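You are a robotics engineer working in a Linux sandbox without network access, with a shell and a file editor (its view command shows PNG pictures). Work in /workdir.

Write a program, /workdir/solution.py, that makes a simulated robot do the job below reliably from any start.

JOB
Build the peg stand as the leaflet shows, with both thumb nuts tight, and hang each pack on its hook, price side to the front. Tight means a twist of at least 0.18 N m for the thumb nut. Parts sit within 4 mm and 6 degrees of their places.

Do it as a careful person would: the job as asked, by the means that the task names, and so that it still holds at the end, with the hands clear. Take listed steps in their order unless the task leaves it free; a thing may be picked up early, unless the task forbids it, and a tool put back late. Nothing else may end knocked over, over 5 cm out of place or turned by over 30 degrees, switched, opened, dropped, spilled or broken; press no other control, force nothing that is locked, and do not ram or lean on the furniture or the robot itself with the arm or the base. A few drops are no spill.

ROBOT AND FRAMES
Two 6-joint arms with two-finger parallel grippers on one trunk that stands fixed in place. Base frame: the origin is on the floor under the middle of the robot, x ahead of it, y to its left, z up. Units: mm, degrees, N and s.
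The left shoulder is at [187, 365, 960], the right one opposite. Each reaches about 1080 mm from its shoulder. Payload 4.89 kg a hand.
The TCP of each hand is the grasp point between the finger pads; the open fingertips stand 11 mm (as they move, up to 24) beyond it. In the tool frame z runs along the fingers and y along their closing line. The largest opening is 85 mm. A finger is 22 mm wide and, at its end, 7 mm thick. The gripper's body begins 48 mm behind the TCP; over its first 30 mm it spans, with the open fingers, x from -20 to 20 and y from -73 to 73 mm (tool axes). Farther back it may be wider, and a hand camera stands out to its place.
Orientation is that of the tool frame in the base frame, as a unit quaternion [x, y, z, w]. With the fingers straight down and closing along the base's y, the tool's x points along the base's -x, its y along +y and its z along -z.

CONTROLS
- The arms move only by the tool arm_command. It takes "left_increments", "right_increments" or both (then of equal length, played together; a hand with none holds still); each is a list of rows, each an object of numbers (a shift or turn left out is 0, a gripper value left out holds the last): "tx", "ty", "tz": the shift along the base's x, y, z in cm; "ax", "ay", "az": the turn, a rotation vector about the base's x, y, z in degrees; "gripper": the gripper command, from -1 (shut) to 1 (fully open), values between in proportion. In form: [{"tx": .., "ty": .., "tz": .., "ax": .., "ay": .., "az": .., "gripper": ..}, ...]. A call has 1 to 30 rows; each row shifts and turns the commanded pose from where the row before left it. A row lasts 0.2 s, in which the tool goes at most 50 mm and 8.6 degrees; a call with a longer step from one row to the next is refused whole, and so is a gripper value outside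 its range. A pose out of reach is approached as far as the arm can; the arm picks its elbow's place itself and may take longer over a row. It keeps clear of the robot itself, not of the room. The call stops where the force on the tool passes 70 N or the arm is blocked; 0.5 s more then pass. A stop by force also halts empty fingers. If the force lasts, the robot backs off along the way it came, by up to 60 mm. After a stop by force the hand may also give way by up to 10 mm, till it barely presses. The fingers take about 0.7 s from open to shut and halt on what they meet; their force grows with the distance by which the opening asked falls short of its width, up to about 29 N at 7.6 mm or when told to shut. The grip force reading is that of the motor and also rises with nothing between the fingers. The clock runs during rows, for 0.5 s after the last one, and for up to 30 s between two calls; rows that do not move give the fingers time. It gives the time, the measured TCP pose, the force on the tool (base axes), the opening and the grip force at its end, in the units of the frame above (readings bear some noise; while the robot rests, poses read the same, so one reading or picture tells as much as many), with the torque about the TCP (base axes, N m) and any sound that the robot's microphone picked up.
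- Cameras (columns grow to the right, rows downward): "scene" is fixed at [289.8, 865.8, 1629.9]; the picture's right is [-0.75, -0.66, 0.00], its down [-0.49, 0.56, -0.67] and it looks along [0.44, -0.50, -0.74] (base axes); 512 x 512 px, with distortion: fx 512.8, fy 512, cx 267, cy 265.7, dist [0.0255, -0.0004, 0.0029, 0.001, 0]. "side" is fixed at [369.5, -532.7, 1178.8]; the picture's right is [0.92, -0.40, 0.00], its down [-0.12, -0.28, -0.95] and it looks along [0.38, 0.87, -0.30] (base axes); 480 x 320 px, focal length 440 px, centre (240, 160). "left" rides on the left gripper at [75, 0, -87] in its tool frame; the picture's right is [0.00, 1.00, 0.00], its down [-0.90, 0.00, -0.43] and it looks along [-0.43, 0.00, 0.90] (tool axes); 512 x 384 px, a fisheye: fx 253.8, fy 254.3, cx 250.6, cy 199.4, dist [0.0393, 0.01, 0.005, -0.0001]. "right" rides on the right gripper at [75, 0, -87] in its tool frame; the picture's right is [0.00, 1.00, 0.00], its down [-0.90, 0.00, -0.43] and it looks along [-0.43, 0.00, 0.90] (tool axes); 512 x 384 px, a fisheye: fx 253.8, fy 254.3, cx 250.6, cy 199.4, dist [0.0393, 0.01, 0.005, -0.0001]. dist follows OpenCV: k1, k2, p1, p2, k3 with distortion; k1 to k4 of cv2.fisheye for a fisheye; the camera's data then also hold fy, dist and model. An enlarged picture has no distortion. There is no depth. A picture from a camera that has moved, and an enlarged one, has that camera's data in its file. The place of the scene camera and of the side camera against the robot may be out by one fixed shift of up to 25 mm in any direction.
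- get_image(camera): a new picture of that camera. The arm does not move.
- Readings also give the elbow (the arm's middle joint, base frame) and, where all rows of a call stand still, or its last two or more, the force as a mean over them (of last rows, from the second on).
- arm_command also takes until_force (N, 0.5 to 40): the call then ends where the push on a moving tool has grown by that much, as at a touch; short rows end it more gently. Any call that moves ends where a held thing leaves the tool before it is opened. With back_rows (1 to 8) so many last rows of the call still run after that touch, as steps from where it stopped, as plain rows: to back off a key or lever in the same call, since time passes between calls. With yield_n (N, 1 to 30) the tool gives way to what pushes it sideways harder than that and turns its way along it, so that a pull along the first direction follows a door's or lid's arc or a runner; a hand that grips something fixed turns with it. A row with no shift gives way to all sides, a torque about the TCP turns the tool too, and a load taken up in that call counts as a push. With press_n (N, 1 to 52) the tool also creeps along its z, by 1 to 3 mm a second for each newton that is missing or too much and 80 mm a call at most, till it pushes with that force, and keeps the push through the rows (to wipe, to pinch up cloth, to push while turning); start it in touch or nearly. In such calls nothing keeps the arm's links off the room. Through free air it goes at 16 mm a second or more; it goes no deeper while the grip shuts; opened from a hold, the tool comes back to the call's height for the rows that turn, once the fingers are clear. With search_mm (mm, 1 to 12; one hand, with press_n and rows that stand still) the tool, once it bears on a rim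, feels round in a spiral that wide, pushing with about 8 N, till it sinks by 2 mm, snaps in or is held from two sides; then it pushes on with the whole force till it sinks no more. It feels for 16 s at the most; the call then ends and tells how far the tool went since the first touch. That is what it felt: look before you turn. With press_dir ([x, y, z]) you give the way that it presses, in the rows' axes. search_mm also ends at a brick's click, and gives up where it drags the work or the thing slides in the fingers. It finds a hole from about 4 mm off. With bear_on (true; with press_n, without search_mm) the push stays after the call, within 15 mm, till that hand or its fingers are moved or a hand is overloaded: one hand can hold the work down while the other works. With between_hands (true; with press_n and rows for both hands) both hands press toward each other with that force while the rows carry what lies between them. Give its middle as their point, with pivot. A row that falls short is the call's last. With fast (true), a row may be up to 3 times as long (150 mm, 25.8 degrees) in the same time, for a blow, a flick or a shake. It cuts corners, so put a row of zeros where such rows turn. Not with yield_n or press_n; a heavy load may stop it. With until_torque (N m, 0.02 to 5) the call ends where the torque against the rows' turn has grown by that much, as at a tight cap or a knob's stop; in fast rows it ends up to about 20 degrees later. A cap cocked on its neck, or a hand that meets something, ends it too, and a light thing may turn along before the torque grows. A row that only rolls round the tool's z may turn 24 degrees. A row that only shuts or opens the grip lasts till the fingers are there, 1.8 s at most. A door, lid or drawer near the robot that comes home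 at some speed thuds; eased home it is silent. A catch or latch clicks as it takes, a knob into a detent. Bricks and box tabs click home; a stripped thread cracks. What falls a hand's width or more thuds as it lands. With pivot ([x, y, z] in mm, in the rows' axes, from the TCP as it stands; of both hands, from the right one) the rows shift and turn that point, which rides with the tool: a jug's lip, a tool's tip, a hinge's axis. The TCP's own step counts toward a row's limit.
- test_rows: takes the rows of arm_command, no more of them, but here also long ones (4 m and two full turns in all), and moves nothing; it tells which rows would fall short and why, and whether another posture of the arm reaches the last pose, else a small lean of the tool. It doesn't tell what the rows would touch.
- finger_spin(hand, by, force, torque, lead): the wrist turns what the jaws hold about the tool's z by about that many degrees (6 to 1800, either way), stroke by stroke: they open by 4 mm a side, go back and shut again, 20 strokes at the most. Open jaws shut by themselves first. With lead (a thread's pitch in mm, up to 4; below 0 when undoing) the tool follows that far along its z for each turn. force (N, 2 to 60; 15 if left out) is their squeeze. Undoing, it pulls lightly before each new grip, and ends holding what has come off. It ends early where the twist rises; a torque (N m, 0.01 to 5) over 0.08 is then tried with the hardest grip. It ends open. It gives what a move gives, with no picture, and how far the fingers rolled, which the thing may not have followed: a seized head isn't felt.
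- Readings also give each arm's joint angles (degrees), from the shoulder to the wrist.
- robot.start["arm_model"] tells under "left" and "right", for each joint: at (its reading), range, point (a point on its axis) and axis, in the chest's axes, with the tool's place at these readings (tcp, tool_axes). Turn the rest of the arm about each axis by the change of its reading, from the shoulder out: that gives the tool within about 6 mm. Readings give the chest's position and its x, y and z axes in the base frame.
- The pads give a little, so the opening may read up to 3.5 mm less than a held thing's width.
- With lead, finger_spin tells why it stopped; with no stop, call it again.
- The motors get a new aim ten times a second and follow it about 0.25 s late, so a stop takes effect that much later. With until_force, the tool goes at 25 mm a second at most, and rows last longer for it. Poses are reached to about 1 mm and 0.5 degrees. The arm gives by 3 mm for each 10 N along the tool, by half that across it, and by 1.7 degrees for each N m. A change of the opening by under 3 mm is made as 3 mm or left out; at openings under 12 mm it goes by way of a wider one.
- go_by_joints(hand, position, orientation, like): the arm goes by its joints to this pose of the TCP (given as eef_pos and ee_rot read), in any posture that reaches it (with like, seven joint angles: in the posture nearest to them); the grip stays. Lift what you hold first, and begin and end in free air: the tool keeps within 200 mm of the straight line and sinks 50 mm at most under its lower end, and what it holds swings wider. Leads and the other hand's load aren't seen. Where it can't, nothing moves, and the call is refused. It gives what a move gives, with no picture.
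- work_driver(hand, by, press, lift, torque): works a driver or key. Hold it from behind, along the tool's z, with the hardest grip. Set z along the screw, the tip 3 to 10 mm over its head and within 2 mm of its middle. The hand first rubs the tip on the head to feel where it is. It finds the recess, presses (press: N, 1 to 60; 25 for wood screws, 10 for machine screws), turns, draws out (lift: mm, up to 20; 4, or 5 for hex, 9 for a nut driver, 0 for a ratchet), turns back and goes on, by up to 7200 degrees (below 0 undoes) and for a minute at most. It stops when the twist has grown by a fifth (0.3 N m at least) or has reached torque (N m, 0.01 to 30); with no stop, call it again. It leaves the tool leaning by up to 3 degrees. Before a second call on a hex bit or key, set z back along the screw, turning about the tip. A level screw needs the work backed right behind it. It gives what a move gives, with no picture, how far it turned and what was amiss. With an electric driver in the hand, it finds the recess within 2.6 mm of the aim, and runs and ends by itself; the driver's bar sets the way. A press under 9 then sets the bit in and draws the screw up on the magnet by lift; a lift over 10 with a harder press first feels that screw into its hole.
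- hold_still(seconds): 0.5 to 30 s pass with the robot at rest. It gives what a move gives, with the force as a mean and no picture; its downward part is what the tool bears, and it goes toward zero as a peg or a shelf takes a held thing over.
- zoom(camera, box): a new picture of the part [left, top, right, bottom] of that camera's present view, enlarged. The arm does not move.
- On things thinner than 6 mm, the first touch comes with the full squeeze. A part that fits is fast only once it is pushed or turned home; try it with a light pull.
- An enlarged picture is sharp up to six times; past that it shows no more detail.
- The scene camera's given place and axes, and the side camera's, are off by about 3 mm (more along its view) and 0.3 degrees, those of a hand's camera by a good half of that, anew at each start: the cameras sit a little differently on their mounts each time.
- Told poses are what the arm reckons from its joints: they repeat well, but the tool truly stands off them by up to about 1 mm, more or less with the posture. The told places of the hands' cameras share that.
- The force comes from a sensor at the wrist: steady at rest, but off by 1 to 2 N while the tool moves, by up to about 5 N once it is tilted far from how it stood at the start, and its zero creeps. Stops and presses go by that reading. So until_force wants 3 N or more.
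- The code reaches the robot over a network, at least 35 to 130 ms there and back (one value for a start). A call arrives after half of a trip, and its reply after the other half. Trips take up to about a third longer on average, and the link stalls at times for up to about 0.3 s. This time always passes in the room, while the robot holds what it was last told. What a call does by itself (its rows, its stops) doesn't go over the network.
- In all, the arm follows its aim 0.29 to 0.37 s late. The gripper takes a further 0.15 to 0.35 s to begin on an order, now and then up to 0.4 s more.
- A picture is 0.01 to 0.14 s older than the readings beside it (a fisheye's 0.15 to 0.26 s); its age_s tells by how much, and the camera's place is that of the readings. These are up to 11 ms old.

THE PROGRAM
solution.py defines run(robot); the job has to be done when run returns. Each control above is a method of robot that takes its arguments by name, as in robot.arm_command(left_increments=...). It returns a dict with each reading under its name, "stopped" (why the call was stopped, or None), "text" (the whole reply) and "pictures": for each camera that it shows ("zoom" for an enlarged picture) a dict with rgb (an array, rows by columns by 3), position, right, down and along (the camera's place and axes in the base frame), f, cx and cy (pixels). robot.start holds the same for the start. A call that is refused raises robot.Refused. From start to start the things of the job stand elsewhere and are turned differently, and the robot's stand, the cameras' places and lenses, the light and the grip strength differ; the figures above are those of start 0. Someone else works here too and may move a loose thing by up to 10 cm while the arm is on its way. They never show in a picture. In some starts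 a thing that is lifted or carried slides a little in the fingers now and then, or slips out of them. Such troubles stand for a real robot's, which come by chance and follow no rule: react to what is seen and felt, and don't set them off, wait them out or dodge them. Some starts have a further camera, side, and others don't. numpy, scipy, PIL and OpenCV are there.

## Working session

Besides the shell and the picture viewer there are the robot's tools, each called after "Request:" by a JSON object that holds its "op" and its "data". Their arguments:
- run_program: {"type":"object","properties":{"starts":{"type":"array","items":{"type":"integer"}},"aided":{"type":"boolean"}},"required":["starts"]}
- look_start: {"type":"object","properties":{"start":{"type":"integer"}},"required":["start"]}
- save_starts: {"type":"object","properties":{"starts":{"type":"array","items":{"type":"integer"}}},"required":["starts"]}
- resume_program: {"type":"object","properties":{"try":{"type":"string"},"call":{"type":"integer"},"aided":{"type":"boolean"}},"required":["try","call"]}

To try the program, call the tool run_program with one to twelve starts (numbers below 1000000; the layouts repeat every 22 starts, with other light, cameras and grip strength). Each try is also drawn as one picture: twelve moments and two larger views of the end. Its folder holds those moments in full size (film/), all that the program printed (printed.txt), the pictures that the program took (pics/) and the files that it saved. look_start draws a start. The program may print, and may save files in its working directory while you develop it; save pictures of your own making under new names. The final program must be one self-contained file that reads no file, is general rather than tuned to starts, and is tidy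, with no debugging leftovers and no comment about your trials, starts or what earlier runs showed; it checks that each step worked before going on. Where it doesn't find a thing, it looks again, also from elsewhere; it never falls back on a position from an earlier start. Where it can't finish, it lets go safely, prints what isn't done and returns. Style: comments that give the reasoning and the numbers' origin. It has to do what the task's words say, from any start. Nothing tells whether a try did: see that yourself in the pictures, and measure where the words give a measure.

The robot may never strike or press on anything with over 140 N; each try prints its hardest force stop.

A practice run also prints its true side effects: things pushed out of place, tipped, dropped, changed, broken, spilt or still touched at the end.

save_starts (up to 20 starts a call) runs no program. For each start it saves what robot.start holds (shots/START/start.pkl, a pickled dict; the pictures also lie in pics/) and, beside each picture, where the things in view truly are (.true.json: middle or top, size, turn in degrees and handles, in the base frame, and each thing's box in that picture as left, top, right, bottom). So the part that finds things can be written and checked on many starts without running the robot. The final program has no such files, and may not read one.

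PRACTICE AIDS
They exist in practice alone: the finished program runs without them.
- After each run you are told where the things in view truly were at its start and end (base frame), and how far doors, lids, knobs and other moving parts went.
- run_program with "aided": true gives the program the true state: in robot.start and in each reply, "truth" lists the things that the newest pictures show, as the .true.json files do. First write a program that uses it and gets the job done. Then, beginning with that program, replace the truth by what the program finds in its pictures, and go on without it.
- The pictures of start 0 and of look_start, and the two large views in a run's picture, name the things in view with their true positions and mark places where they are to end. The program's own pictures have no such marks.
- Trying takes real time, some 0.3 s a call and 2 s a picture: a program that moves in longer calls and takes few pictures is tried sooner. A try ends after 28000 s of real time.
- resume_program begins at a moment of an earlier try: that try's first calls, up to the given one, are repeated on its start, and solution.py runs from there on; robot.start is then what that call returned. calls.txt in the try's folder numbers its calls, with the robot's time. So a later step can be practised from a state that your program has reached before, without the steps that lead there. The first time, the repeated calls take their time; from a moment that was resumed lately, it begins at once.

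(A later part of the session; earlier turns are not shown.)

```bash
cd /workdir; cat src/30_vision.py src/50_finding.py
```

```text
# ----------------------------------------------------------------------------------------------
# Vision. A part is found by laying its edges over a picture and moving it till they meet edges
# there. That needs no fixed colour or brightness, and the same code serves all parts and cameras.
# ----------------------------------------------------------------------------------------------

# A hand's camera sits about 2 mm and 0.2 degrees off its told place, says the robot's data.
MOUNT_SLACK = (2.0, 2.0, 3.5, 0.25, 0.25, 0.25)


class Mount(Adjustable):
    """What is learnt about a camera: the correction to its told pose, in its own frame, and the
    colour in which it shows grey."""

    def __init__(self):
        super().__init__(np.eye(4), MOUNT_SLACK, np.eye(4))
        self.grey = np.ones(3)


class View:
    """A picture with its camera, and the bodies (hands, mostly) that may be in the way."""

    def __init__(self, picture, mount, blockers=()):
        self.rgb, self.mount, self.blockers = np.asarray(picture["rgb"]), mount, list(blockers)
        self.told = frame(picture["position"], picture["along"], np.array(picture["down"]))
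        self.focal = np.array([picture["f"], picture.get("fy", picture["f"])])
        self.centre = np.array([picture["cx"], picture["cy"]])
        self.fisheye = picture["dist"] if picture.get("model") == "fisheye" else None
        self.size = np.array(self.rgb.shape[1::-1])
        self.unclaimed = np.ones(self.rgb.shape[:2], np.uint8)

    @property
    def pose(self):
        return self.told @ self.mount.pose

    def project(self, points, pose=None):
        local = apply(inverse(self.pose if pose is None else pose), points)
        if self.fisheye is None:
            return self.centre + self.focal * local[..., :2] / np.maximum(local[..., 2:], 1e-3)
        aside = np.maximum(np.linalg.norm(local[..., :2], axis=-1, keepdims=True), 1e-9)
        angle = np.arctan2(aside, local[..., 2:])
        bent = angle * (1 + sum(k * angle ** (2 * i + 2) for i, k in enumerate(self.fisheye)))
        return self.centre + self.focal * local[..., :2] * bent / aside

    def on_plane(self, pixels, point, normal=Z):
        """Where the lines of sight through the pixels meet a plane."""
        flat = (np.atleast_2d(pixels) - self.centre) / self.focal
        if self.fisheye is not None:
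            flat = cv2.fisheye.undistortPoints(flat[None], np.eye(3), np.array(self.fisheye))[0]
        rays = np.column_stack([flat, np.ones(len(flat))]) @ self.pose[:3, :3].T
        eye = place(self.pose)
        return eye + rays * (np.dot(point - eye, normal) / (rays @ normal))[:, None]

    def pixel_size(self, point):
        return np.linalg.norm(point - place(self.pose)) / self.focal[0]

    def inside(self, pixels, border=3):
        return ((pixels >= border) & (pixels < self.size - 1 - border)).all(axis=-1)

    def hidden(self, points, bodies=(), grow=-0.12):
        """Which points the blockers or the given bodies cover. A body is taken a little smaller
        than it is, or it would cover its own edges."""
        eye, hidden = place(self.pose), np.zeros(len(points), bool)
        for body in self.blockers:
            hidden |= body.hides(points, eye, 0.8)
        for body in bodies:
            hidden |= body.hides(points, eye, grow)
        return hidden

    def smooth(self, blur):
        """Brightness and two colour channels, scaled so that the grain has a slope of 1."""
        picture = cv2.cvtColor(self.rgb, cv2.COLOR_RGB2YCrCb).astype(np.float32)
        picture = cv2.GaussianBlur(picture, (0, 0), blur)
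        slopes = np.hypot(*np.gradient(picture, axis=(0, 1)))[::3, ::3]
        # Most of any picture is plain, so the lower quartile shows the grain alone.
        return picture / np.float32(np.percentile(slopes, 25, axis=(0, 1)) + 0.12 / blur)

    @functools.lru_cache(maxsize=18)
    def edginess(self, blur):
        """For 12 directions, from -100 to 100: how surely an edge runs across it at each pixel.

        Six times the grain counts half, so a faint edge counts and a glaring one does not outvote
        the rest. Print and clutter change both along and across, and so cancel.
        """
        v, u = np.gradient(self.smooth(blur), axis=(0, 1))
        uu, uv, vv = (np.einsum("ijk,ijk->ij", *pair) for pair in ((u, u), (u, v), (v, v)))
        sure = np.zeros((12, *uu.shape), np.int8)
        for index, angle in enumerate(np.radians(np.arange(12) * 15, dtype=np.float32)):
            power = np.cos(angle) ** 2 * uu + np.sin(2 * angle) * uv + np.sin(angle) ** 2 * vv
            sure[index, 1:-1, 1:-1] = (100 * power / (power + 36))[1:-1, 1:-1]
        return (sure - np.roll(sure, 6, axis=0)) * self.unclaimed.astype(np.int8)

    def blind_to(self, bodies):
        """The same view without the edges of these bodies, so that no other can claim them."""
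        view = copy.copy(self)
        view.unclaimed = self.unclaimed.copy()
        for body in bodies:
            points = apply(body.pose, self.edges(body, [b for b in bodies if b is not body], 3)[0])
            for point, pixel in zip(points, np.round(self.project(points)).astype(int)):
                cv2.circle(view.unclaimed, pixel, round(2.5 / self.pixel_size(point)), 0, -1)
        return view

    def mask(self, colour):
        return colour_mask(self.rgb / self.mount.grey, colour)

    def pixels_of(self, points, bodies=()):
        """Which points are in plain view, and their rows and columns."""
        pixels = self.project(points)
        shown = self.inside(pixels) & ~self.hidden(points, bodies)
        return shown, tuple(np.round(pixels[shown]).astype(int).T[::-1])

    def edges(self, body, others, pixels_apart):
        """The body's visible edge points, in its own frame, and their normals in the picture."""
        skin = apply(body.pose, body.shape.skin[::7])
        skin = skin[self.inside(self.project(skin), -30)]
        if not len(skin):
            return np.zeros((0, 3)), np.zeros((0, 2))
        local, tangents = body.shape.edge_points(apply(inverse(body.pose), place(self.pose)),
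                                                 pixels_apart * self.pixel_size(skin.mean(axis=0)))
        pixels = self.project(apply(body.pose, local))
        keep = self.inside(pixels)
        keep[keep] = ~self.hidden(apply(body.pose, local[keep]), [body, *others])
        local, tangents, pixels = local[keep], tangents[keep], pixels[keep]
        along = self.project(apply(body.pose, local + 0.01 * tangents)) - pixels
        along /= np.maximum(np.linalg.norm(along, axis=1, keepdims=True), 1e-12)
        return local, along[:, ::-1] * (-1, 1)


def colour_mask(balanced, colour):
    """Where a picture has the colour. Hue and colourfulness are taken from the ratios of the
    channels, which do not change with the brightness."""
    red, green, blue = np.log(cv2.GaussianBlur(balanced, (0, 0), 1.0) + 6).transpose(2, 0, 1)
    tint = red - (green + blue) / 2, (green - blue) * 0.866
    hue, spread, least, most = colour
    return ((np.abs((heading(tint) - hue + 180) % 360 - 180) <= spread)
            & (least <= np.hypot(*tint)) & (np.hypot(*tint) < most))


def sample(picture, pixels):
    """The picture's values at pixels of any array shape, interpolated."""
    flat = np.asarray(pixels, np.float32).reshape(-1, 2)
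    padded = np.zeros((-(-len(flat) // 1024) * 1024, 2), np.float32)
    padded[:len(flat)] = flat
    values = cv2.remap(picture, padded.reshape(-1, 1024, 2), None, cv2.INTER_LINEAR,
                       borderMode=cv2.BORDER_REPLICATE)
    return values.reshape(len(padded), -1)[:len(flat)].reshape(np.shape(pixels)[:-1] + (-1,))


def match(views, body, moves, step, others=()):
    """For each of the moves, which lie step mm apart: how well the body's edges then meet those
    of some enlarged pictures, from about 0 to 1."""
    total, count = np.zeros(len(moves)), 25     # so that a few lucky points score little
    for view in views:
        blur = float(2 ** np.clip(np.round(np.log2(step / 2 / view.pixel_size(body.middle))), 0, 3))
        local, normals = view.edges(body, others, 3 + 2 * blur)
        direction = np.round(heading(normals.T) / 15).astype(int) % 12
        # At most 16 points for each direction, so that a long part's ends have their say.
        keep = [index for group in (np.flatnonzero(direction == way) for way in range(12))
                for index in group[::len(group) // 16 + 1]]
        if keep:
            points = np.float32(apply(inverse(view.pose) @ body.pose, local[keep]))
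            x, y, z = np.float32(moves @ view.pose[:3, :3]).T[:, :, None] + points.T[:, None]
            u, v = (np.clip(aside / z * float(focal) + float(centre + 0.5), 0, size - 1).astype(int)
                    for aside, focal, centre, size in zip((x, y), view.focal, view.centre, view.size))
            total += view.edginess(blur)[direction[keep], v, u].sum(axis=1)
            count += len(keep)
    return total / count / 100


def search(views, body, reach, axes=(X, Y, Z), turns=(0 * Z,), others=(), steps=8):
    """Try the body on a grid, reach mm to each side along the axes, and turned at its pivot by
    each of the rotation vectors. Moves it to the best place, or to the nearer of two that are
    nearly as good, and gives the score."""
    spots = grid(*[np.linspace(-1, 1, 2 * steps + 1)] * len(axes))
    moves, pivot, best = reach * spots @ np.array(axes), place(body.pose @ body.pivot), (-1, None)
    for vector, size in zip(turns, np.linalg.norm(turns, axis=1)):
        pose = shift(pivot) @ turn(vector) @ shift(-pivot) @ body.pose
        scores = (match(views, Body(body.shape, pose), moves, reach / steps, others)
                  - 0.02 * (np.linalg.norm(spots, axis=1) + size / max(1, np.abs(turns).max())))
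        if scores.max() > best[0]:
            best = scores.max(), shift(moves[scores.argmax()]) @ pose
    body.pose = best[1]
    return best[0]


def nearest_edges(view, pixels, normals, reach):
    """For each pixel, how far along its normal the likeliest edge lies, and how clear it is.

    Rounded corners and shadows lay further edges beside the true ones. So all pixels first vote
    on one shift of the whole outline, and each then takes the clearest edge near that.
    """
    offsets = np.arange(-1.5 * reach - 5, 1.5 * reach + 5.1, 0.5)
    along = normals[:, ::-1] * (-1, 1)
    spots = (pixels[:, None, None] + offsets[:, None, None] * normals[:, None, None]
             + np.array([-2.5, 0, 2.5])[:, None] * along[:, None, None])
    profiles = sample(view.smooth(1.0), spots).mean(axis=2)
    change = np.linalg.norm(profiles[:, 4:] - profiles[:, :-4], axis=2) / 2
    before, here, after = change[:, :-2], change[:, 1:-1], change[:, 2:]
    offsets, rows, width = offsets[3:-3], np.arange(len(pixels)), max(1.5, reach / 4)
    rival = 0.5 * here.max(axis=1, keepdims=True)
    clear = here ** 2 / (here ** 2 + rival ** 2 + 25.0) * ((here >= before) & (here > after))

    shifts = grid(*[np.linspace(-reach, reach, 17)] * 2)
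    shifts = shifts[np.linalg.norm(shifts, axis=1) <= reach]
    spread = cv2.GaussianBlur(clear, (0, 1), 2 * width)
    votes = spread[rows, np.round(2 * (shifts @ normals.T - offsets[0])).astype(int)].sum(axis=1)
    expected = normals @ shifts[np.argmax(votes * (1 - 0.1 * (shifts ** 2).sum(axis=1) / reach ** 2))]

    score = clear * np.exp(-0.5 * ((offsets - expected[:, None]) / width) ** 2)
    pick = rows, np.argmax(score, axis=1)
    curve = np.minimum(before[pick] - 2 * here[pick] + after[pick], -1e-6)
    fine = np.clip(0.5 * (before[pick] - after[pick]) / curve, -0.5, 0.5)
    return offsets[pick[1]] + 0.5 * fine, score[pick] / 0.8 * sample(view.unclaimed, pixels)[:, 0]


def fit(views, bodies, mounts=(), others=(), reach=5.0):
    """Move the bodies and the mounts, each within its slack, till the edges meet the pictures'.

    reach is how many pixels off they may be at first. Gives the least of the bodies' supports.
    """
    free = [thing for thing in (*bodies, *mounts) if thing.slack.any()]
    slack = np.concatenate([thing.slack for thing in free] or [[]])
    steps = np.concatenate([thing.step for thing in free] or [[]])
    for round_, span in enumerate(np.r_[np.geomspace(reach, 1.5, 6), 1.5, 1.5]):
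        if round_ % 3 == 0:
            seen = [(view, body, *view.edges(body, [b for b in (*bodies, *others) if b is not body],
                                             6)) for view in views for body in bodies]
            seen = [entry for entry in seen if len(entry[2])]
        # The unknowns are in units of the slack. The pull back to the first guess fades for one
        # that is far out, so that a real slide in one direction is not spread over the others.
        moved = steps / np.where(slack, slack, np.inf)
        pull = 1 / (1 + (moved / 3) ** 2)
        matrix, vector = np.diag(pull), -pull * moved
        votes = {body: [np.zeros(3)] for body in bodies}
        for view, body, local, normals in seen:
            pixels = view.project(apply(body.pose, local))
            miss, clear = nearest_edges(view, pixels, normals, span)
            # Rounded corners put real edges some 0.3 mm off the model's.
            unsure = 0.5 + 0.3 / view.pixel_size(apply(body.pose, local.mean(axis=0)))
            votes[body].append(clear * (np.abs(miss) < 0.5 + 1.3 * unsure))
            effect = np.zeros((len(local), len(slack)))
            for index in np.flatnonzero(slack):
                thing, first = free[index // 6], index - index % 6
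                if thing in (body, view.mount):
                    pose = thing.stepped(steps[first:first + 6]
                                         + 0.01 * slack[index] * np.eye(6)[index % 6])
                    new = (view.project(apply(pose, local)) if thing is body
                           else view.project(apply(body.pose, local), view.told @ pose))
                    effect[:, index] = 100 * ((new - pixels) * normals).sum(axis=1)
            # Points on one edge err alike, so a whole outline counts as 30 points at the most.
            weight = clear / (1 + (miss / span) ** 2) / unsure ** 2 * min(1, 30 / len(local))
            matrix = matrix + effect.T @ (weight[:, None] * effect)
            vector = vector + effect.T @ (weight * miss)
        steps = steps + slack * np.linalg.solve(matrix, vector)
        for index, thing in enumerate(free):
            thing.pose = thing.stepped(steps[6 * index:6 * index + 6])
    for body in bodies:
        body.support = np.concatenate(votes[body]).mean()
    return min(body.support for body in bodies)


# ----------------------------------------------------------------------------------------------
# Finding the parts among everything else on the table.
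# ----------------------------------------------------------------------------------------------

def spot_foot(view):
    """The foot in a wide picture, or None: a light plate whose known size tells its distance."""
    grey = cv2.GaussianBlur(cv2.cvtColor(view.rgb, cv2.COLOR_RGB2GRAY), (0, 0), 1.0)
    eye, found = place(view.pose), []
    for level in np.percentile(grey, range(35, 96, 6)):
        # The opening parts the plate from a rail that touches it.
        light = cv2.morphologyEx((grey > level).astype(np.uint8), cv2.MORPH_OPEN, np.ones((9, 9)))
        for outline in cv2.findContours(light, cv2.RETR_LIST, cv2.CHAIN_APPROX_NONE)[0]:
            flat = view.on_plane(outline[:, 0].astype(float), eye - 400 * Z)[:, :2]
            middle, sides, angle = cv2.minAreaRect(flat.astype(np.float32))
            if (min(sides) < 60 or not 2.0 < max(sides) / min(sides) < 2.7
                    or cv2.contourArea(flat.astype(np.float32)) < 0.8 * np.prod(sides)):
                continue
            middle = eye + (np.r_[middle, eye[2] - 400] - eye) * 300 / max(sides)
            if any(np.linalg.norm(middle - other.middle) < 25 and other.support > 0.6
                   for other in found):
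                continue
            for yaw in angle + 90 * (sides[0] > sides[1]) + np.array([0, 180]):
                pose = shift(middle) @ turn(Z, yaw) @ shift(37.5, 0, -PLATE_TOP)
                found.append(Body(FOOT, pose, (10, 10, 15, 0, 0, 2)))
                fit([view], found[-1:], reach=5)
    return max((foot for foot in found if foot.support > 0.4), key=lambda foot: foot.support,
               default=None)


# Colours as hue, spread of hue, and least and most colourfulness. Measured: the posts show 12
# degrees and 1.3, the packs 28 and 1.45, 102 and 0.7, -148 and 0.9; the wooden holders 38 and 0.8
# and the board 33 and 0.38.
RED, WOOD, BROWN = (9, 12, 0.6, 9), (38, 8, 0.58, 1.2), (33, 15, 0.22, 0.6)
GREY, STEEL = (0, 180, 0, 0.25), (0, 180, 0, 0.55)      # steel mirrors the board
PACK_COLOURS = {"orange": (27, 8, 1.0, 9), "green": (102, 30, 0.35, 9), "blue": (-148, 25, 0.45, 9)}


def find_board(views, foot):
    """The room over the work board: the largest patch of brown about the foot."""
    cells = grid(range(-400, 400, 10), range(-800, 800, 10), [0])
    brown = np.zeros(len(cells), np.uint8)
    for view in views:
        shown, pixels = view.pixels_of(apply(foot.pose, cells))
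        brown[shown] |= view.mask(BROWN)[pixels]
    brown = cv2.morphologyEx(brown.reshape(80, -1), cv2.MORPH_OPEN, np.ones((3, 3)))
    patches = cv2.connectedComponents(brown)[1].ravel()
    board = cells[patches == np.bincount(patches, patches > 0).argmax()]
    return Body(Shape([box(*np.percentile(board[:, :2], (0, 100), axis=0).T, (0, 250))], spacing=400),
                foot.pose)


def resting(shape, up, height=0.0):
    """The pose in which the shape's direction up points upward, with its lowest point at height."""
    pose = inverse(frame(shape.middle, up, Y if abs(unit(up)[1]) < 0.5 else X))
    return raised(pose, height - apply(pose, shape.skin)[:, 2].min())


class Kind:
    """What to look for: a shape, its colour, and the ways in which it may rest on the board.

    symmetry: the turn about its z after which it is the same. rests: its poses over the board,
    first the one in which it comes. tilt: by how much it wobbles in them. anchor: a point that
    shows its colour from all sides. paint: points that have the colour; they lie inside a part
    that is all of one colour, or else on its surface, as do the plain ones. twins: the axes of
    the half turns that change its looks but little.
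    """

    def __init__(self, name, shape, colour, symmetry, rests, tilt, anchor, paint, plain=(), twins=()):
        self.name, self.shape, self.colour, self.symmetry = name, shape, colour, symmetry
        self.rests, self.tilt, self.anchor = rests, tilt, anchor
        self.paint, self.plain = paint, np.reshape(plain, (-1, 3))
        self.twins = [shift(shape.middle) @ turn(axis, 180) @ shift(-shape.middle) for axis in twins]

    def body(self, pose, tilt):
        """A part of this kind that may be a little off in place, height and heading."""
        return Body(self.shape, pose, (3, 3, 4, tilt, tilt, 3),
                    inverse(pose) @ shift(apply(pose, self.shape.middle)))

    def likeness(self, views, body, others=()):
        """The share of the visible paint that has the colour, times that of the plain spots that
        don't. Glare may halve a colour."""
        faded, share = tuple(np.multiply(self.colour, (1, 1.25, 0.5, 1))), 1.0
        others = [body, *others] if len(self.plain) else others
        for spots, painted in ((self.paint, True), (self.plain, False)):
            agree = [view.mask(faded)[view.pixels_of(apply(body.pose, spots), others)[1]] == painted
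                     for view in views]
            share *= np.concatenate([[not painted], *agree]).mean()
        return share


def rests(shape, *ups):
    return [resting(shape, np.array(up, float)) for up in ups]


# A fallen post or rail often has one end on a socket or a holder, some 40 mm up.
POSTS = Kind("post", POST, RED, 90, rests(POST, Z, X, (1, 0, 0.2), (1, 0, -0.2)), 1, (0, 0, 110),
             grid((-5, 5), (-5, 5), range(10, 171, 10)))
RAILS = Kind("rail", RAIL, GREY, 180, rests(RAIL, Z, X), 0.2, (0, 37, 18),
             grid([0], range(-110, 111, 10), (10, 15)), twins=[Y])
NUTS = Kind("thumb nut", NUT, GREY, 1, rests(NUT, Z, -Z, X), 0.2, (0, 0, 12),
            grid(range(-8, 9, 4), range(-8, 9, 4), [10]), twins=[Y])
BARS = Kind("bar", BAR, WOOD, 180, rests(BAR, Z), 0.2, (0, 37, -20),
            grid([0], range(-90, 91, 10), [-20]))
# Off its bar, the prong's weight tips a hook onto its end.
HOOKS = Kind("hook", HOOK, STEEL, 360,
             [shift(0, 0, BAR_HEIGHT),
              *rests(HOOK, (0.1, 0, 1), (0.12, 1, 0), (0.12, -1, 0), -X, (0.3, 0, -1))],
             1, (TAB_X, 0, -8), np.vstack([grid([TAB_X], (-6, 0, 6), (-18, -6, 6)),
                                           grid(range(-60, -9, 5), [0], [PRONG_Z])]))


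def pack_kind(name):
    """The header is coloured on both sides, the margins under it on the price side alone."""
    margins = np.vstack([grid([0], (-22, 22), range(-34, -17, 4)),
                         grid([0], (-25, 25), range(-94, -17, 7))])
    paint = np.vstack([grid((-1, 1), (-22, -16, -10, 10, 16, 22), (-2, 3, 8)), margins - X])
    plain = np.vstack([margins + X, grid((-11, 11), (-8, 0, 8), (-66, -58, -50))])
    return Kind(f"{name} pack", PACK, PACK_COLOURS[name], 360,
                rests(PACK, Z, Y, (-1, 0, 1.5), *grid([-1], (0, -0.7, 0.7), (0, -0.4, 0.4))), 3,
                (0, 15, 3), paint, plain, (X, Y, Z))


PACKS = {name: pack_kind(name) for name in PACK_COLOURS}


def seed_pixels(view, colour, stride):
    """A grid of the pixels that have the colour."""
    mask = view.mask(colour)[::stride, ::stride]
    if colour in (GREY, STEEL):     # so are the table and the plate, but they don't stand out
        small = cv2.blur(view.rgb, (stride, stride))[::stride, ::stride]
        mask = mask & (cv2.dilate(cv2.absdiff(small, cv2.medianBlur(small, 23)).max(axis=2), None) > 12)
    return float(stride) * np.argwhere(mask)[:, ::-1]


def leads(view, kind, poses, region, known):
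    """Likely poses of the kind in one picture, each with a score. In each of the resting poses,
    its anchor is tried at all spots of its colour that no known body explains."""
    floor = region.pose[2, 3]
    pixels = seed_pixels(view, kind.colour, max(1, round(2.5 / view.pixel_size(
        view.on_plane(view.centre, floor * Z)[0]))))
    pixels = pixels[~view.hidden(view.on_plane(pixels, (floor + PLATE_TOP + 4) * Z), known, 3)]
    for rest in poses:
        anchor, skin = apply(rest, kind.anchor), apply(rest, kind.shape.skin)
        seeds = view.on_plane(pixels, (floor + anchor[2]) * Z)
        seeds = seeds[region.shape.solids[0].depth(apply(inverse(region.pose), seeds)) < 10]
        # From one turn to the next, the part's ends move by about 6 mm.
        yaws = np.arange(0, kind.symmetry if abs(rest[2, 2]) > 0.999 else 360,
                         np.degrees(6 / np.hypot(*(skin - anchor).T[:2]).max()))
        # The taller the part, the faster its outline changes from place to place.
        cells = np.unique(seeds[:, :2] // (6000 / skin[:, 2].max()), axis=0, return_inverse=True)[1]
        for cell in np.unique(cells):
            spots = seeds[cells.ravel() == cell]
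            middle = spots.mean(axis=0)
            turned = [shift(middle) @ turn(Z, yaw) @ shift(-anchor) @ rest for yaw in yaws]
            scores = np.array([match([view], Body(kind.shape, pose), spots - middle, 3)
                               for pose in turned])
            while scores.max() > 0.12:
                which, where = np.unravel_index(scores.argmax(), scores.shape)
                yield scores.max(), shift(spots[where] - middle) @ turned[which]
                scores[:, np.linalg.norm(spots - spots[where], axis=1) < 25] = 0


def settle(views, kind, pose, known, askew):
    """The part near this pose that fits the pictures best; its merit tells how well. It is taken
    to be turned over, or to lie askew where that is allowed, only if that fits clearly better."""
    def fitted(pose, tilt, axes, reaches, doubt):
        body = kind.body(pose, tilt)
        for reach in reaches:       # the ends move by that much from one turn to the next
            turns = grid(*[(-1, 0, 1)] * len(axes)) @ axes * np.degrees(reach / kind.shape.radius)
            search(views, body, reach, turns=turns, others=known, steps=3)
        body = kind.body(body.pose, tilt)
        for reach in (8, 4):
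            fit(views, [body], others=known, reach=reach)
        # Any picture has something that fits the one corner that shows of a hidden part.
        shown = sorted(view.pixels_of(apply(body.pose, kind.shape.skin), known)[0].mean()
                       for view in views)[-2:]
        body.merit = body.support * kind.likeness(views, body, known) * np.sqrt(np.mean(shown))
        return body.merit - doubt, body, tilt, doubt

    found = [fitted(pose, kind.tilt, [Z], (9, 4.5, 2.2), 0)]
    if askew:
        found.append(fitted(pose, 4, [X, Y, Z], (12, 9, 9, 4.5, 2.2), 0.04))
    _, best, tilt, doubt = max(found, key=lambda entry: entry[0])
    found += [fitted(best.pose @ twin, tilt, [Z], [3], doubt + 0.02) for twin in kind.twins]
    log('   settle', kind.name, [round(float(f[1].merit), 2) for f in found]) if len(views) < 4 else 0  #dev
    return max(found, key=lambda entry: entry[0])[1]


def shortlist(views, shape, poses, known, count):
    """Those of the poses that match all views best once they are shifted a little, no two alike."""
    picked = []
    for body in sorted((Body(shape, pose) for pose in poses),
                       key=lambda body: -search(views, body, 7, others=known, steps=3)):
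        skin = apply(body.pose, shape.skin)
        if all(np.linalg.norm(skin - apply(pose, shape.skin), axis=1).mean() > 8 for pose in picked):
            picked.append(body.pose)
    return picked[:count]


def hunt(views, kind, count, poses, region, known, hints=()):
    """Parts of the kind in the region, apart from the known bodies, the likeliest first: count
    of them should be there, resting in one of the poses or near one of the hints."""
    views = [view.blind_to(known) for view in views]
    ranked = sorted((lead for view in views for lead in leads(view, kind, poses, region, known)),
                    key=lambda lead: -lead[0])[:100 + 50 * len(poses)]
    tried = (shortlist(views, kind.shape, hints, known, 2 * count + 2)
             + shortlist(views, kind.shape, [pose for _, pose in ranked], known,
                         2 * count + 3 + len(poses)))
    found = []
    for body in sorted((settle(views, kind, pose, known, len(poses) > 1) for pose in tried),
                       key=lambda body: -body.merit):
        # The table is 9 mm under the board, and a survey tells heights to about 7 mm.
        sunk = region.pose[2, 3] - apply(body.pose, kind.shape.skin)[:, 2].min()
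        if body.merit > 0.25 and sunk < 16 and all(
                np.hypot(*(body.middle - other.middle)[:2]) > 25
                and other.gap(body.middle[None], 9) > 5 for other in found):
            found.append(body)
    return found


# In the leaflet's print the packs' colours are duller.
PRINTED = {"orange": (20, 12, 0.25, 9), "green": (115, 40, 0.13, 9), "blue": (-140, 25, 0.25, 9)}


def printed_masks(view):
    """Where light paper bears each of the packs' colours."""
    paper = np.percentile(view.rgb.reshape(-1, 3), 70, axis=0)
    light = cv2.blur(view.rgb[..., 1], (61, 61)) > 0.5 * paper[1]
    return {name: (colour_mask(view.rgb * paper.mean() / paper, colour) & light).astype(np.float32)
            for name, colour in PRINTED.items()}


def green_prints(masks):
    """The boxes (left, top, width, height) of the green patches, the largest first. Nothing in
    the leaflet is green but the one pack."""
    joined = cv2.morphologyEx(masks["green"].astype(np.uint8), cv2.MORPH_CLOSE, np.ones((5, 5)))
    boxes = cv2.connectedComponentsWithStats(joined)[2][1:]
    return [found[:4] for found in sorted(boxes, key=lambda found: -found[4])[:3] if found[4] > 8]


def read_order(view, to_the_left):
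    """The packs' colours from left to right in an enlarged part of the leaflet, or None.

    The three are drawn alike, evenly spaced in a row, and closer together than they are wide
    twice over; that tells them from the parts list and from the posts, which are orange too.
    """
    masks, scores = printed_masks(view), {}
    for left, top, width, height in green_prints(masks):
        if not 25 < width < 80:
            continue
        pattern = np.pad(masks["green"][top:top + height, left:left + width], 4)
        alike = {name: cv2.matchTemplate(np.pad(mask, 400), pattern, cv2.TM_CCOEFF_NORMED)
                 for name, mask in masks.items()}
        pitches = np.mgrid[-2 * width:2 * width, -2 * width:2 * width].reshape(2, -1).T
        lengths = np.linalg.norm(pitches, axis=1)
        pitches = pitches[(0.9 * width < lengths) & (lengths < 2 * width)
                          & (pitches @ unit(to_the_left) < -0.6 * lengths)]
        for order in itertools.permutations(masks):
            spots = {name: (left + 396, top + 396) + (slot - order.index("green")) * pitches
                     for slot, name in enumerate(order)}
            score = np.min([alike[name][v, u] for name, spot in spots.items()
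                            for u, v in [spot.T]], axis=0).max()
            scores[order] = max(score, scores.get(order, 0))
    ranked = sorted(scores, key=scores.get, reverse=True)
    log('order',[(o,round(float(scores[o]),2)) for o in ranked[:2]])  #dev
    return ranked[0] if ranked and scores[ranked[0]] > max(0.35, scores[ranked[1]] + 0.12) else None
```

```bash
cd /workdir; cat src/40_arm.py
```

```text
# ----------------------------------------------------------------------------------------------
# The arms.
# ----------------------------------------------------------------------------------------------

DOWN = frame((0, 0, 0), -Z, Y)      # fingers down, closing along y, camera toward the robot
CAMERA = frame((75, 0, -87), (-0.4312, 0, 0.9023), -X)      # in the tool's frame
FULL_OPENING = 85.0
LIMB = 55.0                         # the radius of the forearm and the wrist


class Trouble(Exception):
    """A step did not go as planned."""


class NoWay(Trouble):
    """A move was not begun, since it leads out of reach or into something."""


class Link:
    """The connection to the robot, with its newest readings."""

    def __init__(self, robot):
        self.robot, self.readings = robot, dict(robot.start)

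    def call(self, control, **arguments):
        try:
            reply = getattr(self.robot, control)(**arguments)
        except self.robot.Refused as refusal:
            raise Trouble(f"{control} was refused: {refusal}") from refusal
        self.readings.update(reply)
        return reply


class Chain:
    """The kinematics of one arm, from the robot's own arm model."""

    def __init__(self, model, chest):
        self.used = np.flatnonzero(np.linalg.norm(model["axis"], axis=1))
        self.zero, self.limits, self.points, self.axes = (
            np.array(model[key], float)[self.used] for key in ("at", "range", "point", "axis"))
        self.chest = chest
        self.tool = frame(model["tcp"], model["tool_axes"][2], np.array(model["tool_axes"][1]))
        # Stay 3 degrees off the joints' stops, and keep the elbow bent: near a straight elbow
        # the model's error of up to 6 mm would decide whether a pose is in reach.
        self.limits += (3, -3)
        self.limits[2, 0] = 16

    def forward(self, joints):
        """The tool's pose, and a point and the direction of each joint's axis."""
        pose, points, axes = self.chest, [], []
        for point, axis, angle in zip(self.points, self.axes, joints - self.zero):
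            points.append(apply(pose, point))
            axes.append(pose[:3, :3] @ axis)
            step = turn(axis, angle)
            step[:3, 3] = point - step[:3, :3] @ point
            pose = pose @ step
        return pose @ self.tool, np.array(points), np.array(axes)

    def solve(self, goal, joints):
        """The joint angles nearest to the given ones that reach the goal, or None."""
        for _ in range(25):
            pose, points, axes = self.forward(joints)
            miss = np.r_[place(goal) - place(pose), 300 * np.radians(rotation_between(pose, goal))]
            if np.linalg.norm(miss) < 1:
                return joints
            effect = np.vstack([np.cross(axes, place(pose) - points).T, 300 * axes.T])
            step = np.degrees(np.linalg.solve(effect.T @ effect + 100 * np.eye(6), effect.T @ miss))
            joints = joints + step * min(1, 25 / np.abs(step).max())
        return None

    def allows(self, joints):
        return (joints is not None and (joints >= self.limits[:, 0]).all()
                and (joints <= self.limits[:, 1]).all())

    def spine(self, joints):
        """Points along the middle of the forearm and the wrist."""
        points = self.forward(joints)[1]
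        return np.vstack([np.linspace(points[2], points[3], 9), points[4]])


class Arm:
    def __init__(self, link, side):
        self.link, self.side = link, side
        chest = link.readings["chest axes"]
        self.chain = Chain(link.readings["arm_model"][side],
                           frame(link.readings["chest position"], chest[2], np.array(chest[1])))
        self.mount = Mount()
        self.load = None        # the held Body, with its pose in the tool's frame
        self.grasp = None       # how it was taken
        self.lens = None
        self.other = None
        self.trail = []         # the stops of the last travel
        self.resync()

    # -- readings

    def reading(self, name):
        return np.array(self.link.readings[f"{self.side}_{name}"], float)

    @property
    def pose(self):
        pose = shift(self.reading("eef_pos"))
        pose[:3, :3] = Rotation.from_quat(self.reading("ee_rot")).as_matrix()
        return pose

    @property
    def joints(self):
        return self.reading("joint angles")[self.chain.used]

    @property
    def opening(self):
        return float(self.reading("width"))

    @property
    def gripping(self):
        """Whether the opening is that of the grasp. The pads give by up to a tenth of it."""
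        if self.grasp.rough:
            return 1 < self.opening < self.grasp.opening - 3
        return -max(1, self.grasp.width / 10) < self.opening - self.grasp.width < 2

    @property
    def hand(self):
        return Body(hand_shape(round(self.opening)), self.pose)

    @property
    def held(self):
        return Body(self.load.shape, self.pose @ self.load.pose)

    @property
    def limbs(self):
        """The arm up to the hand, with 25 mm to spare for the other arm. The upper arm runs beside
        the plane of the forearm, and is half again as thick."""
        _, (_, shoulder, elbow, *wrist, _), axes = self.chain.forward(self.joints)
        points = [elbow, *wrist, apply(self.pose, -200 * Z)]
        upper = rod(shoulder, elbow + axes[1] * np.dot(shoulder - elbow, axes[1]), 1.5 * LIMB + 25)
        return Body(Shape([upper, *(rod(*pair, LIMB + 25) for pair in itertools.pairwise(points))],
                          spacing=80), np.eye(4))

    # -- moving

    def resync(self):
        self.aim, self.samples = self.pose, 1

    def track(self):
        """Rows add to the commanded pose, which the joints follow only to within a dead band of
        about 0.5 mm. The sum of all rows, drawn toward the mean reading, tells it best."""
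        self.samples = min(self.samples + 1, 8)
        self.aim = (shift((place(self.pose) - place(self.aim)) / self.samples + place(self.aim))
                    @ turn(rotation_between(self.aim, self.pose) / self.samples)
                    @ shift(-place(self.aim)) @ self.aim)

    def line(self, start, end, step, joints):
        """Poses along a straight move and their joint angles, or None if it is out of reach.

        The roll about the tool's z goes whichever way round the last joint allows.
        """
        lean = np.cross(axis_of(start, 2), axis_of(end, 2))
        lean *= angle_between(axis_of(start, 2), axis_of(end, 2)) / max(np.linalg.norm(lean), 1e-9)
        roll = heading((inverse(turn(lean) @ start) @ end)[:3, 0])
        for roll in (roll, roll - np.copysign(360, roll)):
            # A row may turn by 8.6 degrees; 8 leaves room for the rounding.
            count = int(np.ceil(max(distance(start, end) / step,
                                    np.hypot(np.linalg.norm(lean), roll) / 8, 1e-3)))
            poses, postures = [], [joints]
            for share in np.arange(1, count + 1) / count:
                poses.append(turn(lean, share) @ start @ turn(Z, share * roll))
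                poses[-1][:3, 3] = place(start) + share * (place(end) - place(start))
                postures.append(self.chain.solve(poses[-1], postures[-1]))
                if postures[-1] is None:
                    return None
            if self.chain.allows(postures[-1]):
                return poses, postures[1:]
            if self.chain.allows(postures[-1] * (1, 1, 1, 1, 1, 0)) is False:
                break
        return None

    def path(self, stops, step, start=None, joints=None):
        poses = [self.aim if start is None else start]
        postures = [self.joints if joints is None else joints]
        for stop in stops:
            line = self.line(poses[-1], stop, step, postures[-1])
            if line is None:
                return None
            poses, postures = poses + line[0], postures + line[1]
        return poses, postures

    def send(self, rows, **options):
        return self.link.call("arm_command", **{f"{self.side}_increments": rows}, **options)

    def rows(self, stops, step):
        path = self.path(stops, step)
        if path is None:
            raise NoWay("a pose is out of the arm's reach")
        return [dict(zip(("tx", "ty", "tz", "ax", "ay", "az"),
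                         map(float, np.r_[(place(b) - place(a)) / 10, rotation_between(a, b)])))
                for a, b in itertools.pairwise(path[0])]

    def move(self, *stops, step=45.0, opening=None):
        """Go through the stops in free air, step mm a row, and let the arm come to rest: it
        follows 0.4 s late, and a picture may be another 0.26 s old."""
        rows = self.rows(stops, step) + [{}] * 3
        if opening is not None:
            rows[0] = dict(rows[0], gripper=self.command_for(opening))
        for first in range(0, len(rows), 30):
            reply = self.send(rows[first:first + 30])
            if reply["stopped"]:
                self.resync()
                raise Trouble(f"a move {reply['stopped']}")
        self.arrive(stops[-1])
        self.track()

    def arrive(self, goal):
        """The robot ends a move early, and says nothing, where the arms would meet."""
        if distance(self.pose, goal) > 5:
            self.resync()
            raise Trouble("a move fell short")
        self.aim = goal

    def feel(self, *stops, force, step=4.0):
        """Go slowly through the stops till the tool pushes with this force; tell if it did."""
        start, rows = self.aim, self.rows(stops, step)
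        for first in range(0, len(rows), 30):
            reply = self.send(rows[first:first + 30], until_force=force)
            if reply["stopped"]:
                break
        if not reply["stopped"]:
            self.arrive(stops[-1])
            return False
        self.resync()
        if "as much as was asked" not in reply["stopped"]:
            raise Trouble(f"a move {reply['stopped']}")
        if len(stops) == 1:     # the commanded pose stays on the line, as far as the tool got
            way = unit(place(stops[0]) - place(start))
            self.aim = shift(way * np.dot(place(self.pose) - place(start), way)) @ start
        return True

    def roll(self, degrees, sink=0.0, **options):
        """Turn the upright tool about the vertical, in rows of the 24 degrees that a pure roll
        may have, while it sinks by some mm. Tells if the turn was completed."""
        count = int(abs(degrees) // 24) + 1
        reply = self.send([{"az": float(degrees) / count, "tz": -float(sink) / 10 / count}] * count
                          + [{}], **options)
        self.resync()
        return not reply["stopped"]

    def twist(self, torque):
        """Screw on what is between the fingers, with the hardest grip, for a third of a turn at
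        the most. Tells if it took this torque. The fingers end open."""
        reply = self.link.call("finger_spin", hand=self.side, by=120, force=60, torque=torque,
                               lead=PITCH)
        self.resync()
        return "rose to the torque" in (reply["stopped"] or "")

    @staticmethod
    def command_for(opening):
        return float(np.clip(2 * opening / FULL_OPENING - 1, -1, 1))

    def grip(self, opening):
        self.send([{"gripper": self.command_for(opening)}])
        return self.opening

    # -- keeping clear

    def gaps(self, poses, postures, obstacles, opening, limit=20.0):
        """For each obstacle the least gap, up to limit, that hand, load and forearm leave."""
        skin = hand_shape(opening).skin
        if self.load is not None:
            skin = np.vstack([skin, apply(self.load.pose, self.load.shape.skin)])
        points = np.vstack([apply(pose, skin) for pose in poses])
        spine = np.vstack([self.chain.spine(joints) for joints in postures])
        return np.array([min(body.gap(points, limit), body.gap(spine, limit + LIMB) - LIMB)
                         for body in obstacles])

    def room_at(self, poses, obstacles, opening):
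        """The gaps along a move that begins at the first pose; -inf if it is out of reach."""
        joints = self.chain.solve(poses[0], self.joints)
        if joints is not None:
            joints[-1] = (joints[-1] + 180) % 360 - 180
        path = self.path(poses[1:], 8, poses[0], joints) if self.chain.allows(joints) else None
        return np.array([-np.inf]) if path is None else self.gaps(*path, obstacles, opening)

    def passes(self, stops, obstacles, opening, needed):
        """Whether the move through the stops is in reach and leaves the needed gaps."""
        path = self.path(stops, 12)
        return path is not None and (self.gaps(*path, obstacles, opening) >= needed).all()

    def withdraw(self, stops, obstacles):
        """Draw the hand out of what it is in by these stops, unless they lead into something."""
        here = self.gaps([self.aim], [self.joints], obstacles, self.opening)
        if self.passes(stops, obstacles, self.opening, np.minimum(here - 1.5, 1)):
            if self.feel(*stops, force=15):
                raise Trouble("the hand is caught")

    def travel(self, goal, obstacles, opening=None):
        """Go to the goal by the shortest route that comes no nearer to anything than its ends
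        do: straight, or up, across and down, with the high corners drawn toward the robot or aside
        where the reach or an overhang asks for that. If need be, the hand stays level till it is
        under the corner, and 5 mm of room will do."""
        widest, ends = max(self.opening, opening or 0), (self.aim, goal)
        at_ends = np.minimum(self.gaps([self.aim], [self.joints], obstacles, widest),
                             self.room_at([goal], obstacles, widest)) - 1.5
        if at_ends.min() == -np.inf:
            raise NoWay("a pose is out of the arm's reach")
        top = max(pose[2, 3] for pose in ends)

        @functools.cache
        def corners(end, rise, back, aside, level):
            """The stops from the height of the crossing down to one of the ends."""
            low = shift(back, aside, 0) @ ends[end]
            return [raised(low, top + rise - low[2, 3]), *[low] * level]

        @functools.cache
        def leg_room(end, *leg):
            return self.room_at([*corners(end, *leg), ends[end]], obstacles, widest)

        def stops(route):
            return [*corners(*route[0])[::-1], *corners(*route[1]), goal] if route else [goal]

        def routes():
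            yield []
            for levels in ([False], [False, True]):
                legs = [*itertools.product((0, -50, -110, -190), (0, -80, 80), levels)]
                yield from sorted(
                    ([(0, rise, *up), (1, rise, *down)] for rise in (0, 40, 80, 130, 180, 240)
                     for up in legs for down in legs if (up[2] or down[2]) == levels[-1]),
                    key=lambda route: sum(map(distance, [self.aim] + stops(route), stops(route))))

        for needed in (at_ends, np.minimum(at_ends, 5)):
            for route in routes():
                if (all((leg_room(*leg) >= needed).all() for leg in route)
                        and self.passes(stops(route), obstacles, widest, needed)):
                    self.trail = [self.aim, *stops(route)]
                    return self.move(*stops(route), opening=opening)
        if not self.trail or distance(self.aim, self.trail[-1]) > 5:
            raise NoWay("there is no clear way for the arm")
        # Out of a tight spot there is still the way by which the hand came in.
        trail, self.trail = self.trail, []
        self.move(*trail[-2::-1])
        return self.travel(goal, obstacles, opening)

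    # -- looking

    def view(self, picture):
        return View(picture, self.mount, [self.hand, self.other.hand])

    def look_wide(self):
        self.lens = self.link.call("get_image", camera=self.side)["pictures"][self.side]
        return self.view(self.lens)

    def look(self, point, radius):
        """An enlarged picture of what lies within radius of the point."""
        if self.lens is None:
            self.look_wide()
        wide = View(self.lens, self.mount)
        wide.told = self.pose @ CAMERA
        # Enlarging by more than six times shows no more detail.
        half = np.clip(radius / wide.pixel_size(point), wide.size[0] / 12, wide.size[1] / 2 - 1)
        middle = np.clip(wide.project(point), half, wide.size - half)
        reply = self.link.call("zoom", camera=self.side,
                               box=[int(v) for v in (*(middle - half), *(middle + half))])
        return self.view(reply["pictures"]["zoom"])
```

```bash
cd /workdir; cat src/60_stand.py
```

```text
# ----------------------------------------------------------------------------------------------
# How the parts are held, and where they go.
# ----------------------------------------------------------------------------------------------

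class Grasp:
    """The tool's pose in a part's frame, the part's width there, and how far to open for it. In
    a rough grasp the part may turn as the fingers close."""

    def __init__(self, pose, width, opening, cost=0.0, rough=False):
        self.pose, self.width, self.opening = pose, width, opening
        self.cost, self.rough = cost, rough


def grasps(point, approach, closing, width, opening, leans=(0,), cost=0.0):
    """Grasps with the camera on either side, leaning about the closing line by each of leans.
    The fingers point at the point, and their leading corner ends level with it."""
    return [Grasp(shift(point) @ turn(closing, lean) @ frame((0, 0, 0), approach, side * closing)
                  @ shift(0, 0, -fingertip(width) - 11 * np.tan(np.radians(abs(lean)))),
                  width, opening, cost + 2 * abs(lean)) for lean in leans for side in (1, -1)]


# In all grasps the fingertips stay 3 mm or more over what lies under them. Each part has one for
# the way it comes. The others are for a part that has fallen: leaning ones reach under the stand,
# narrow and shallow ones go between other things, and one at 45 degrees to two of a part's sides
# turns it from the one to the other.
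ASLANT = (0, -20, 20, -35, 35)


def post_grasps():
    yield from grasps(Z * (SHOULDER - 31), -Z, Y, 16, 40)
    for z in (95, 65, 125):     # near its centre of mass
        yield from grasps((-4, 0, z), -X, Y, 16, 34, (-45, -25, 0, 25), 60 + abs(z - 95))
        yield from grasps((0, 0, z), -X, Y, 16, 23, (-25, 0, 25), 140 + abs(z - 95))


def rail_grasps():
    for y in (0, -30, 30):
        for up in (1, -1):
            yield from grasps((0, y, 12.5 - 7.5 * up), -up * Z, X, 6, 26, cost=3 * abs(y))
            yield from grasps((0, y, 12.5 - 3.5 * up), -up * Z, X, 6, 16, cost=3 * abs(y) + 40)
    for y in (-18, 18):         # beside the middle notch
        yield from grasps((-6, y, 12.5), -X, Z, 25, 42, cost=60)
        yield from grasps((-2, y, 12.5), -X, Z, 25, 33, cost=120)


def nut_grasps():
    for opening, cost in ((50, 0), (38, 40)):
        for up in (1, -1):
            yield from grasps(Z * (9 - 5 * up), -up * Z, Y, 30, opening, (0, 20), cost)
            yield from grasps((-4.3, 0, 9 + 1.8 * up), (-1, 0, -up), Y, 30, opening, cost=cost + 90)
        yield from grasps((-8, 0, 10), -X, Y, 30, opening, (0, -20, 20), cost + 120)


def hook_grasps():
    """By the tab, across both plates, across their width or across the front one's height."""
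    yield from grasps((TAB_X, 0, 4.1), -Z, X, 2, 17)
    yield from grasps((0, 0, -13), -Z, X, 11, 24, ASLANT + (-10, 10), 40)
    yield from grasps((-2, 0, -13), -Z, Y, 20, 34, ASLANT, 100)
    yield from grasps((-2, 0, 2), Z, Y, 20, 34, ASLANT, 100)
    for side in (1, -1):
        yield from grasps((0, 0.8 * side, -6.3), (0, -side, -1), X, 11, 24, cost=90)
        yield from grasps((0, 7.8 * side, -5.3), (0, -side, 1), X, 11, 24, cost=130)
        yield from grasps((0, -6 * side, -1.5), -side * Y, X, 11, 24, ASLANT[:3], 100)
        yield from grasps((-2, -6 * side, -7.8), -side * Y, Z, 37, 50, ASLANT, 120)
        yield from grasps((2.5, 0, -8 - 6 * side), X, Y, 20, 34, (30 * side, 45 * side), 60)
        yield from grasps((2.5, 8 * side, -7.8), X, Z, 37, 50, (30 * side, 45 * side), 120)


def pack_grasps():
    """A card is pinched at a top corner, which leaves its hole free, or taken by its blister,
    which cannot buckle."""
    for side in (1, -1):
        yield from grasps((0, 19.5 * side, -2), -Z, X, 2, 14, (0, -10 * side, -20 * side),
                          5 - 5 * side)
        yield from grasps((0, 10 * side, 2), (0, -side, -1), X, 2, 16, cost=100)
        yield from grasps((0, 12 * side, -15), -side * Y, X, 2, 16, ASLANT, 140)
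        yield from grasps((2.5 * side, 0, -58), -side * X, Y, 40, 52, range(-40, 41, 10), 60)
        yield from grasps((2.5 * side, 0, -58), -side * X, Z, 46, 58, range(-40, 41, 10), 90)


GRASPS = {POST: [*post_grasps()], RAIL: [*rail_grasps()], NUT: [*nut_grasps()],
          HOOK: [*hook_grasps()], PACK: [*pack_grasps()]}
HANDLES = {POST: grid([0], [0], (65, 95, 125)), RAIL: grid([0], (-37, 37), [12]), NUT: [10 * Z],
           HOOK: [(-2, 0, -8), *grid((-25, -45), [0], [PRONG_Z])], PACK: [-58 * Z]}


def rough_grasps(body, first_roll):
    """Pinches at the part's handles from all directions that suit the arm, square or not."""
    skin = np.vstack([solid.skin(3) for solid in body.shape.solids])
    card = (np.abs(skin[:, 0]) < 2) & (body.shape is PACK)
    for point, pitch, azimuth, roll, depth in itertools.product(
            HANDLES[body.shape], (-10, 5, 20, 35, 44, 52), range(-60, 61, 30), range(0, 360, 30),
            (4, -1, -6)):
        tips = (inverse(body.pose) @ shift(body.at(*point)) @ turn(Z, azimuth) @ turn(Y, -pitch)
                @ DOWN @ turn(Z, first_roll + roll) @ shift(0, 0, depth))
        x, y, z = apply(inverse(tips), skin).T
        between, on_pads = (np.abs(x) < 12) & (z < 0), (np.abs(x) < 10) & (z < -3) & ~card
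        # The widest place has to lie well on the pads, or they would squeeze the part out.
        if on_pads.any() and np.ptp(y[between]) < min(50, np.ptp(y[on_pads]) + 1):
            width, middle = np.ptp(y[between]), (y[between].min() + y[between].max()) / 2
            # Behind the stand, an upright hand is at the very end of its reach.
            yield Grasp(tips @ shift(0, middle, -fingertip(width)), width, 4 * round(width / 4) + 12,
                        3 * width - 5 * depth + 200 * (pitch < 10), rough=True)


# How a part may be laid down on the board to be taken anew. A rail or a pack that lies on its
# face can only be turned over on the stand: put on the wrong way round, and then taken off again.
LAID_DOWN = {POST: rests(POST, X), RAIL: rests(RAIL, Z, -Z, X), NUT: rests(NUT, Z, X, -Z),
             HOOK: HOOKS.rests[1:], PACK: rests(PACK, -X, X)}
WRONG_WAY_ROUND = {RAIL: RAILS.twins, PACK: [turn(Z, 180)]}
# Seen from above in the leaflet, the cards hang 34 mm in front of the rail's middle.
HANGING = np.array([-34, 0, PRONG_Z + 2 - HOLE_RADIUS])
# The way of a card's hole along the prong, in the hook's frame.
THREADING = [PRONG_TIP - 16 * X, PRONG_TIP, PRONG_BEND, np.array([HANGING[0], 0, PRONG_Z]), HANGING]
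NUT_TRAVEL = 7.0        # from where a nut rests on the stud's tip down to the rail


class Seat:
    """A place in the finished stand.

    base: the seats that have to be filled first. where: gives the pose in which a part is let go
    there. entry: how far above that pose it first meets the stand. mouth: the point of the part,
    in its own frame, that does so. play: how far above that pose it may stop and yet be home.
    That reads about 1.5 mm high, and a nut or a hook that misses stands only 4 mm higher.
    """

    def __init__(self, name, kind, base, where, entry=0.0, mouth=(0, 0, 0), play=5.0):
        self.name, self.kind, self.base, self.where = name, kind, base, where
        self.entry, self.mouth, self.play = entry, mouth, play
        self.part, self.done = None, False
        self.stale = False      # whether the part may have moved since it was last measured
        self.errand = None      # the Stop to which the part that is held for this seat goes next
        self.origin = None      # the pose from which it was taken
        self.setbacks = 0
        self.failed = collections.Counter()     # how often each grasp has failed

    @property
    def ready(self):
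        return all(seat.done for seat in self.base)

    def way_in(self):
        """The part's poses from free air to its place."""
        if self.kind.shape is PACK:
            return [self.where() @ shift(point - HANGING) for point in THREADING]
        return [raised(self.where(), self.entry + 30), self.where()]

    def holds(self, part):
        """Whether the part is well within the 4 mm and 6 degrees that are allowed here."""
        off = step_between(self.where(), part.pose)
        if self.kind is NUTS:       # anywhere on the thread
            off[2] -= np.clip(off[2], -NUT_TRAVEL, 0)
        yaw, half = heading((inverse(self.where()) @ part.pose)[:3, 0]), self.kind.symmetry / 2
        return (np.linalg.norm(off[:3]) < 3.2 and angle_between(axis_of(part.pose, 2), Z) < 4.5
                and abs((yaw + half) % (2 * half) - half) < 5.5)


class Stop:
    """Where a part is taken or left: its poses from free air to there, and how to bring it in."""

    def __init__(self, way, bring=None, final=False):
        self.way, self.bring, self.final = way, bring, final

    def turned(self, degrees):
        return Stop([pose @ turn(Z, degrees) for pose in self.way], self.bring, self.final)


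def plan_stand(foot, order):
    """The seats in the leaflet's order. Each pose comes from the parts below as last measured."""
    def level(point, height, along):
        return frame(np.r_[point[:2], foot.at(0, 0, PLATE_TOP + height)[2]], Z, along)

    def stud(post):
        return post.part.at(0, 0, STUD_TOP)

    def post_pose(y):
        return foot.pose @ shift(0, y, PLATE_TOP)

    def rail_pose():
        left, right = map(stud, posts)
        return level((left + right) / 2, SHOULDER, left - right)

    def nut_pose(post):
        return level(stud(post), SHOULDER + RAIL_TOP + NUT_TRAVEL, axis_of(foot.pose, 1))

    def hook_pose(y):
        along = axis_of(rail.part.pose, 1)
        along *= np.sign(along @ axis_of(foot.pose, 1))
        return level(place(rail.part.pose) + y * along, SHOULDER + NOTCH_FLOOR, along)

    def pack_pose(hook):
        return frame(hook.part.at(*HANGING), Z, axis_of(hook.where(), 1))

    sides = {"left": SPAN, "right": -SPAN}
    posts = [Seat(f"{side} post", POSTS, [], functools.partial(post_pose, y),
                  SOCKET_TOP - PLATE_TOP) for side, y in sides.items()]
    rail = Seat("rail", RAILS, posts, rail_pose, STUD_TOP - SHOULDER, (0, 0, NOTCH_FLOOR))
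    nuts = [Seat(f"{side} thumb nut", NUTS, [post, rail], functools.partial(nut_pose, post), 4,
                 play=3.3) for side, post in zip(sides, posts)]
    hooks = [Seat(f"{side} hook", HOOKS, [rail], functools.partial(hook_pose, y), 31,
                  (-20, 0, -10), 3.3) for side, y in zip(("left", "middle", "right"), NOTCHES)]
    packs = [Seat(f"{colour} pack", PACKS[colour], [hook], functools.partial(pack_pose, hook))
             for colour, hook in zip(order, hooks)]
    return posts + [rail] + nuts + hooks + packs
```

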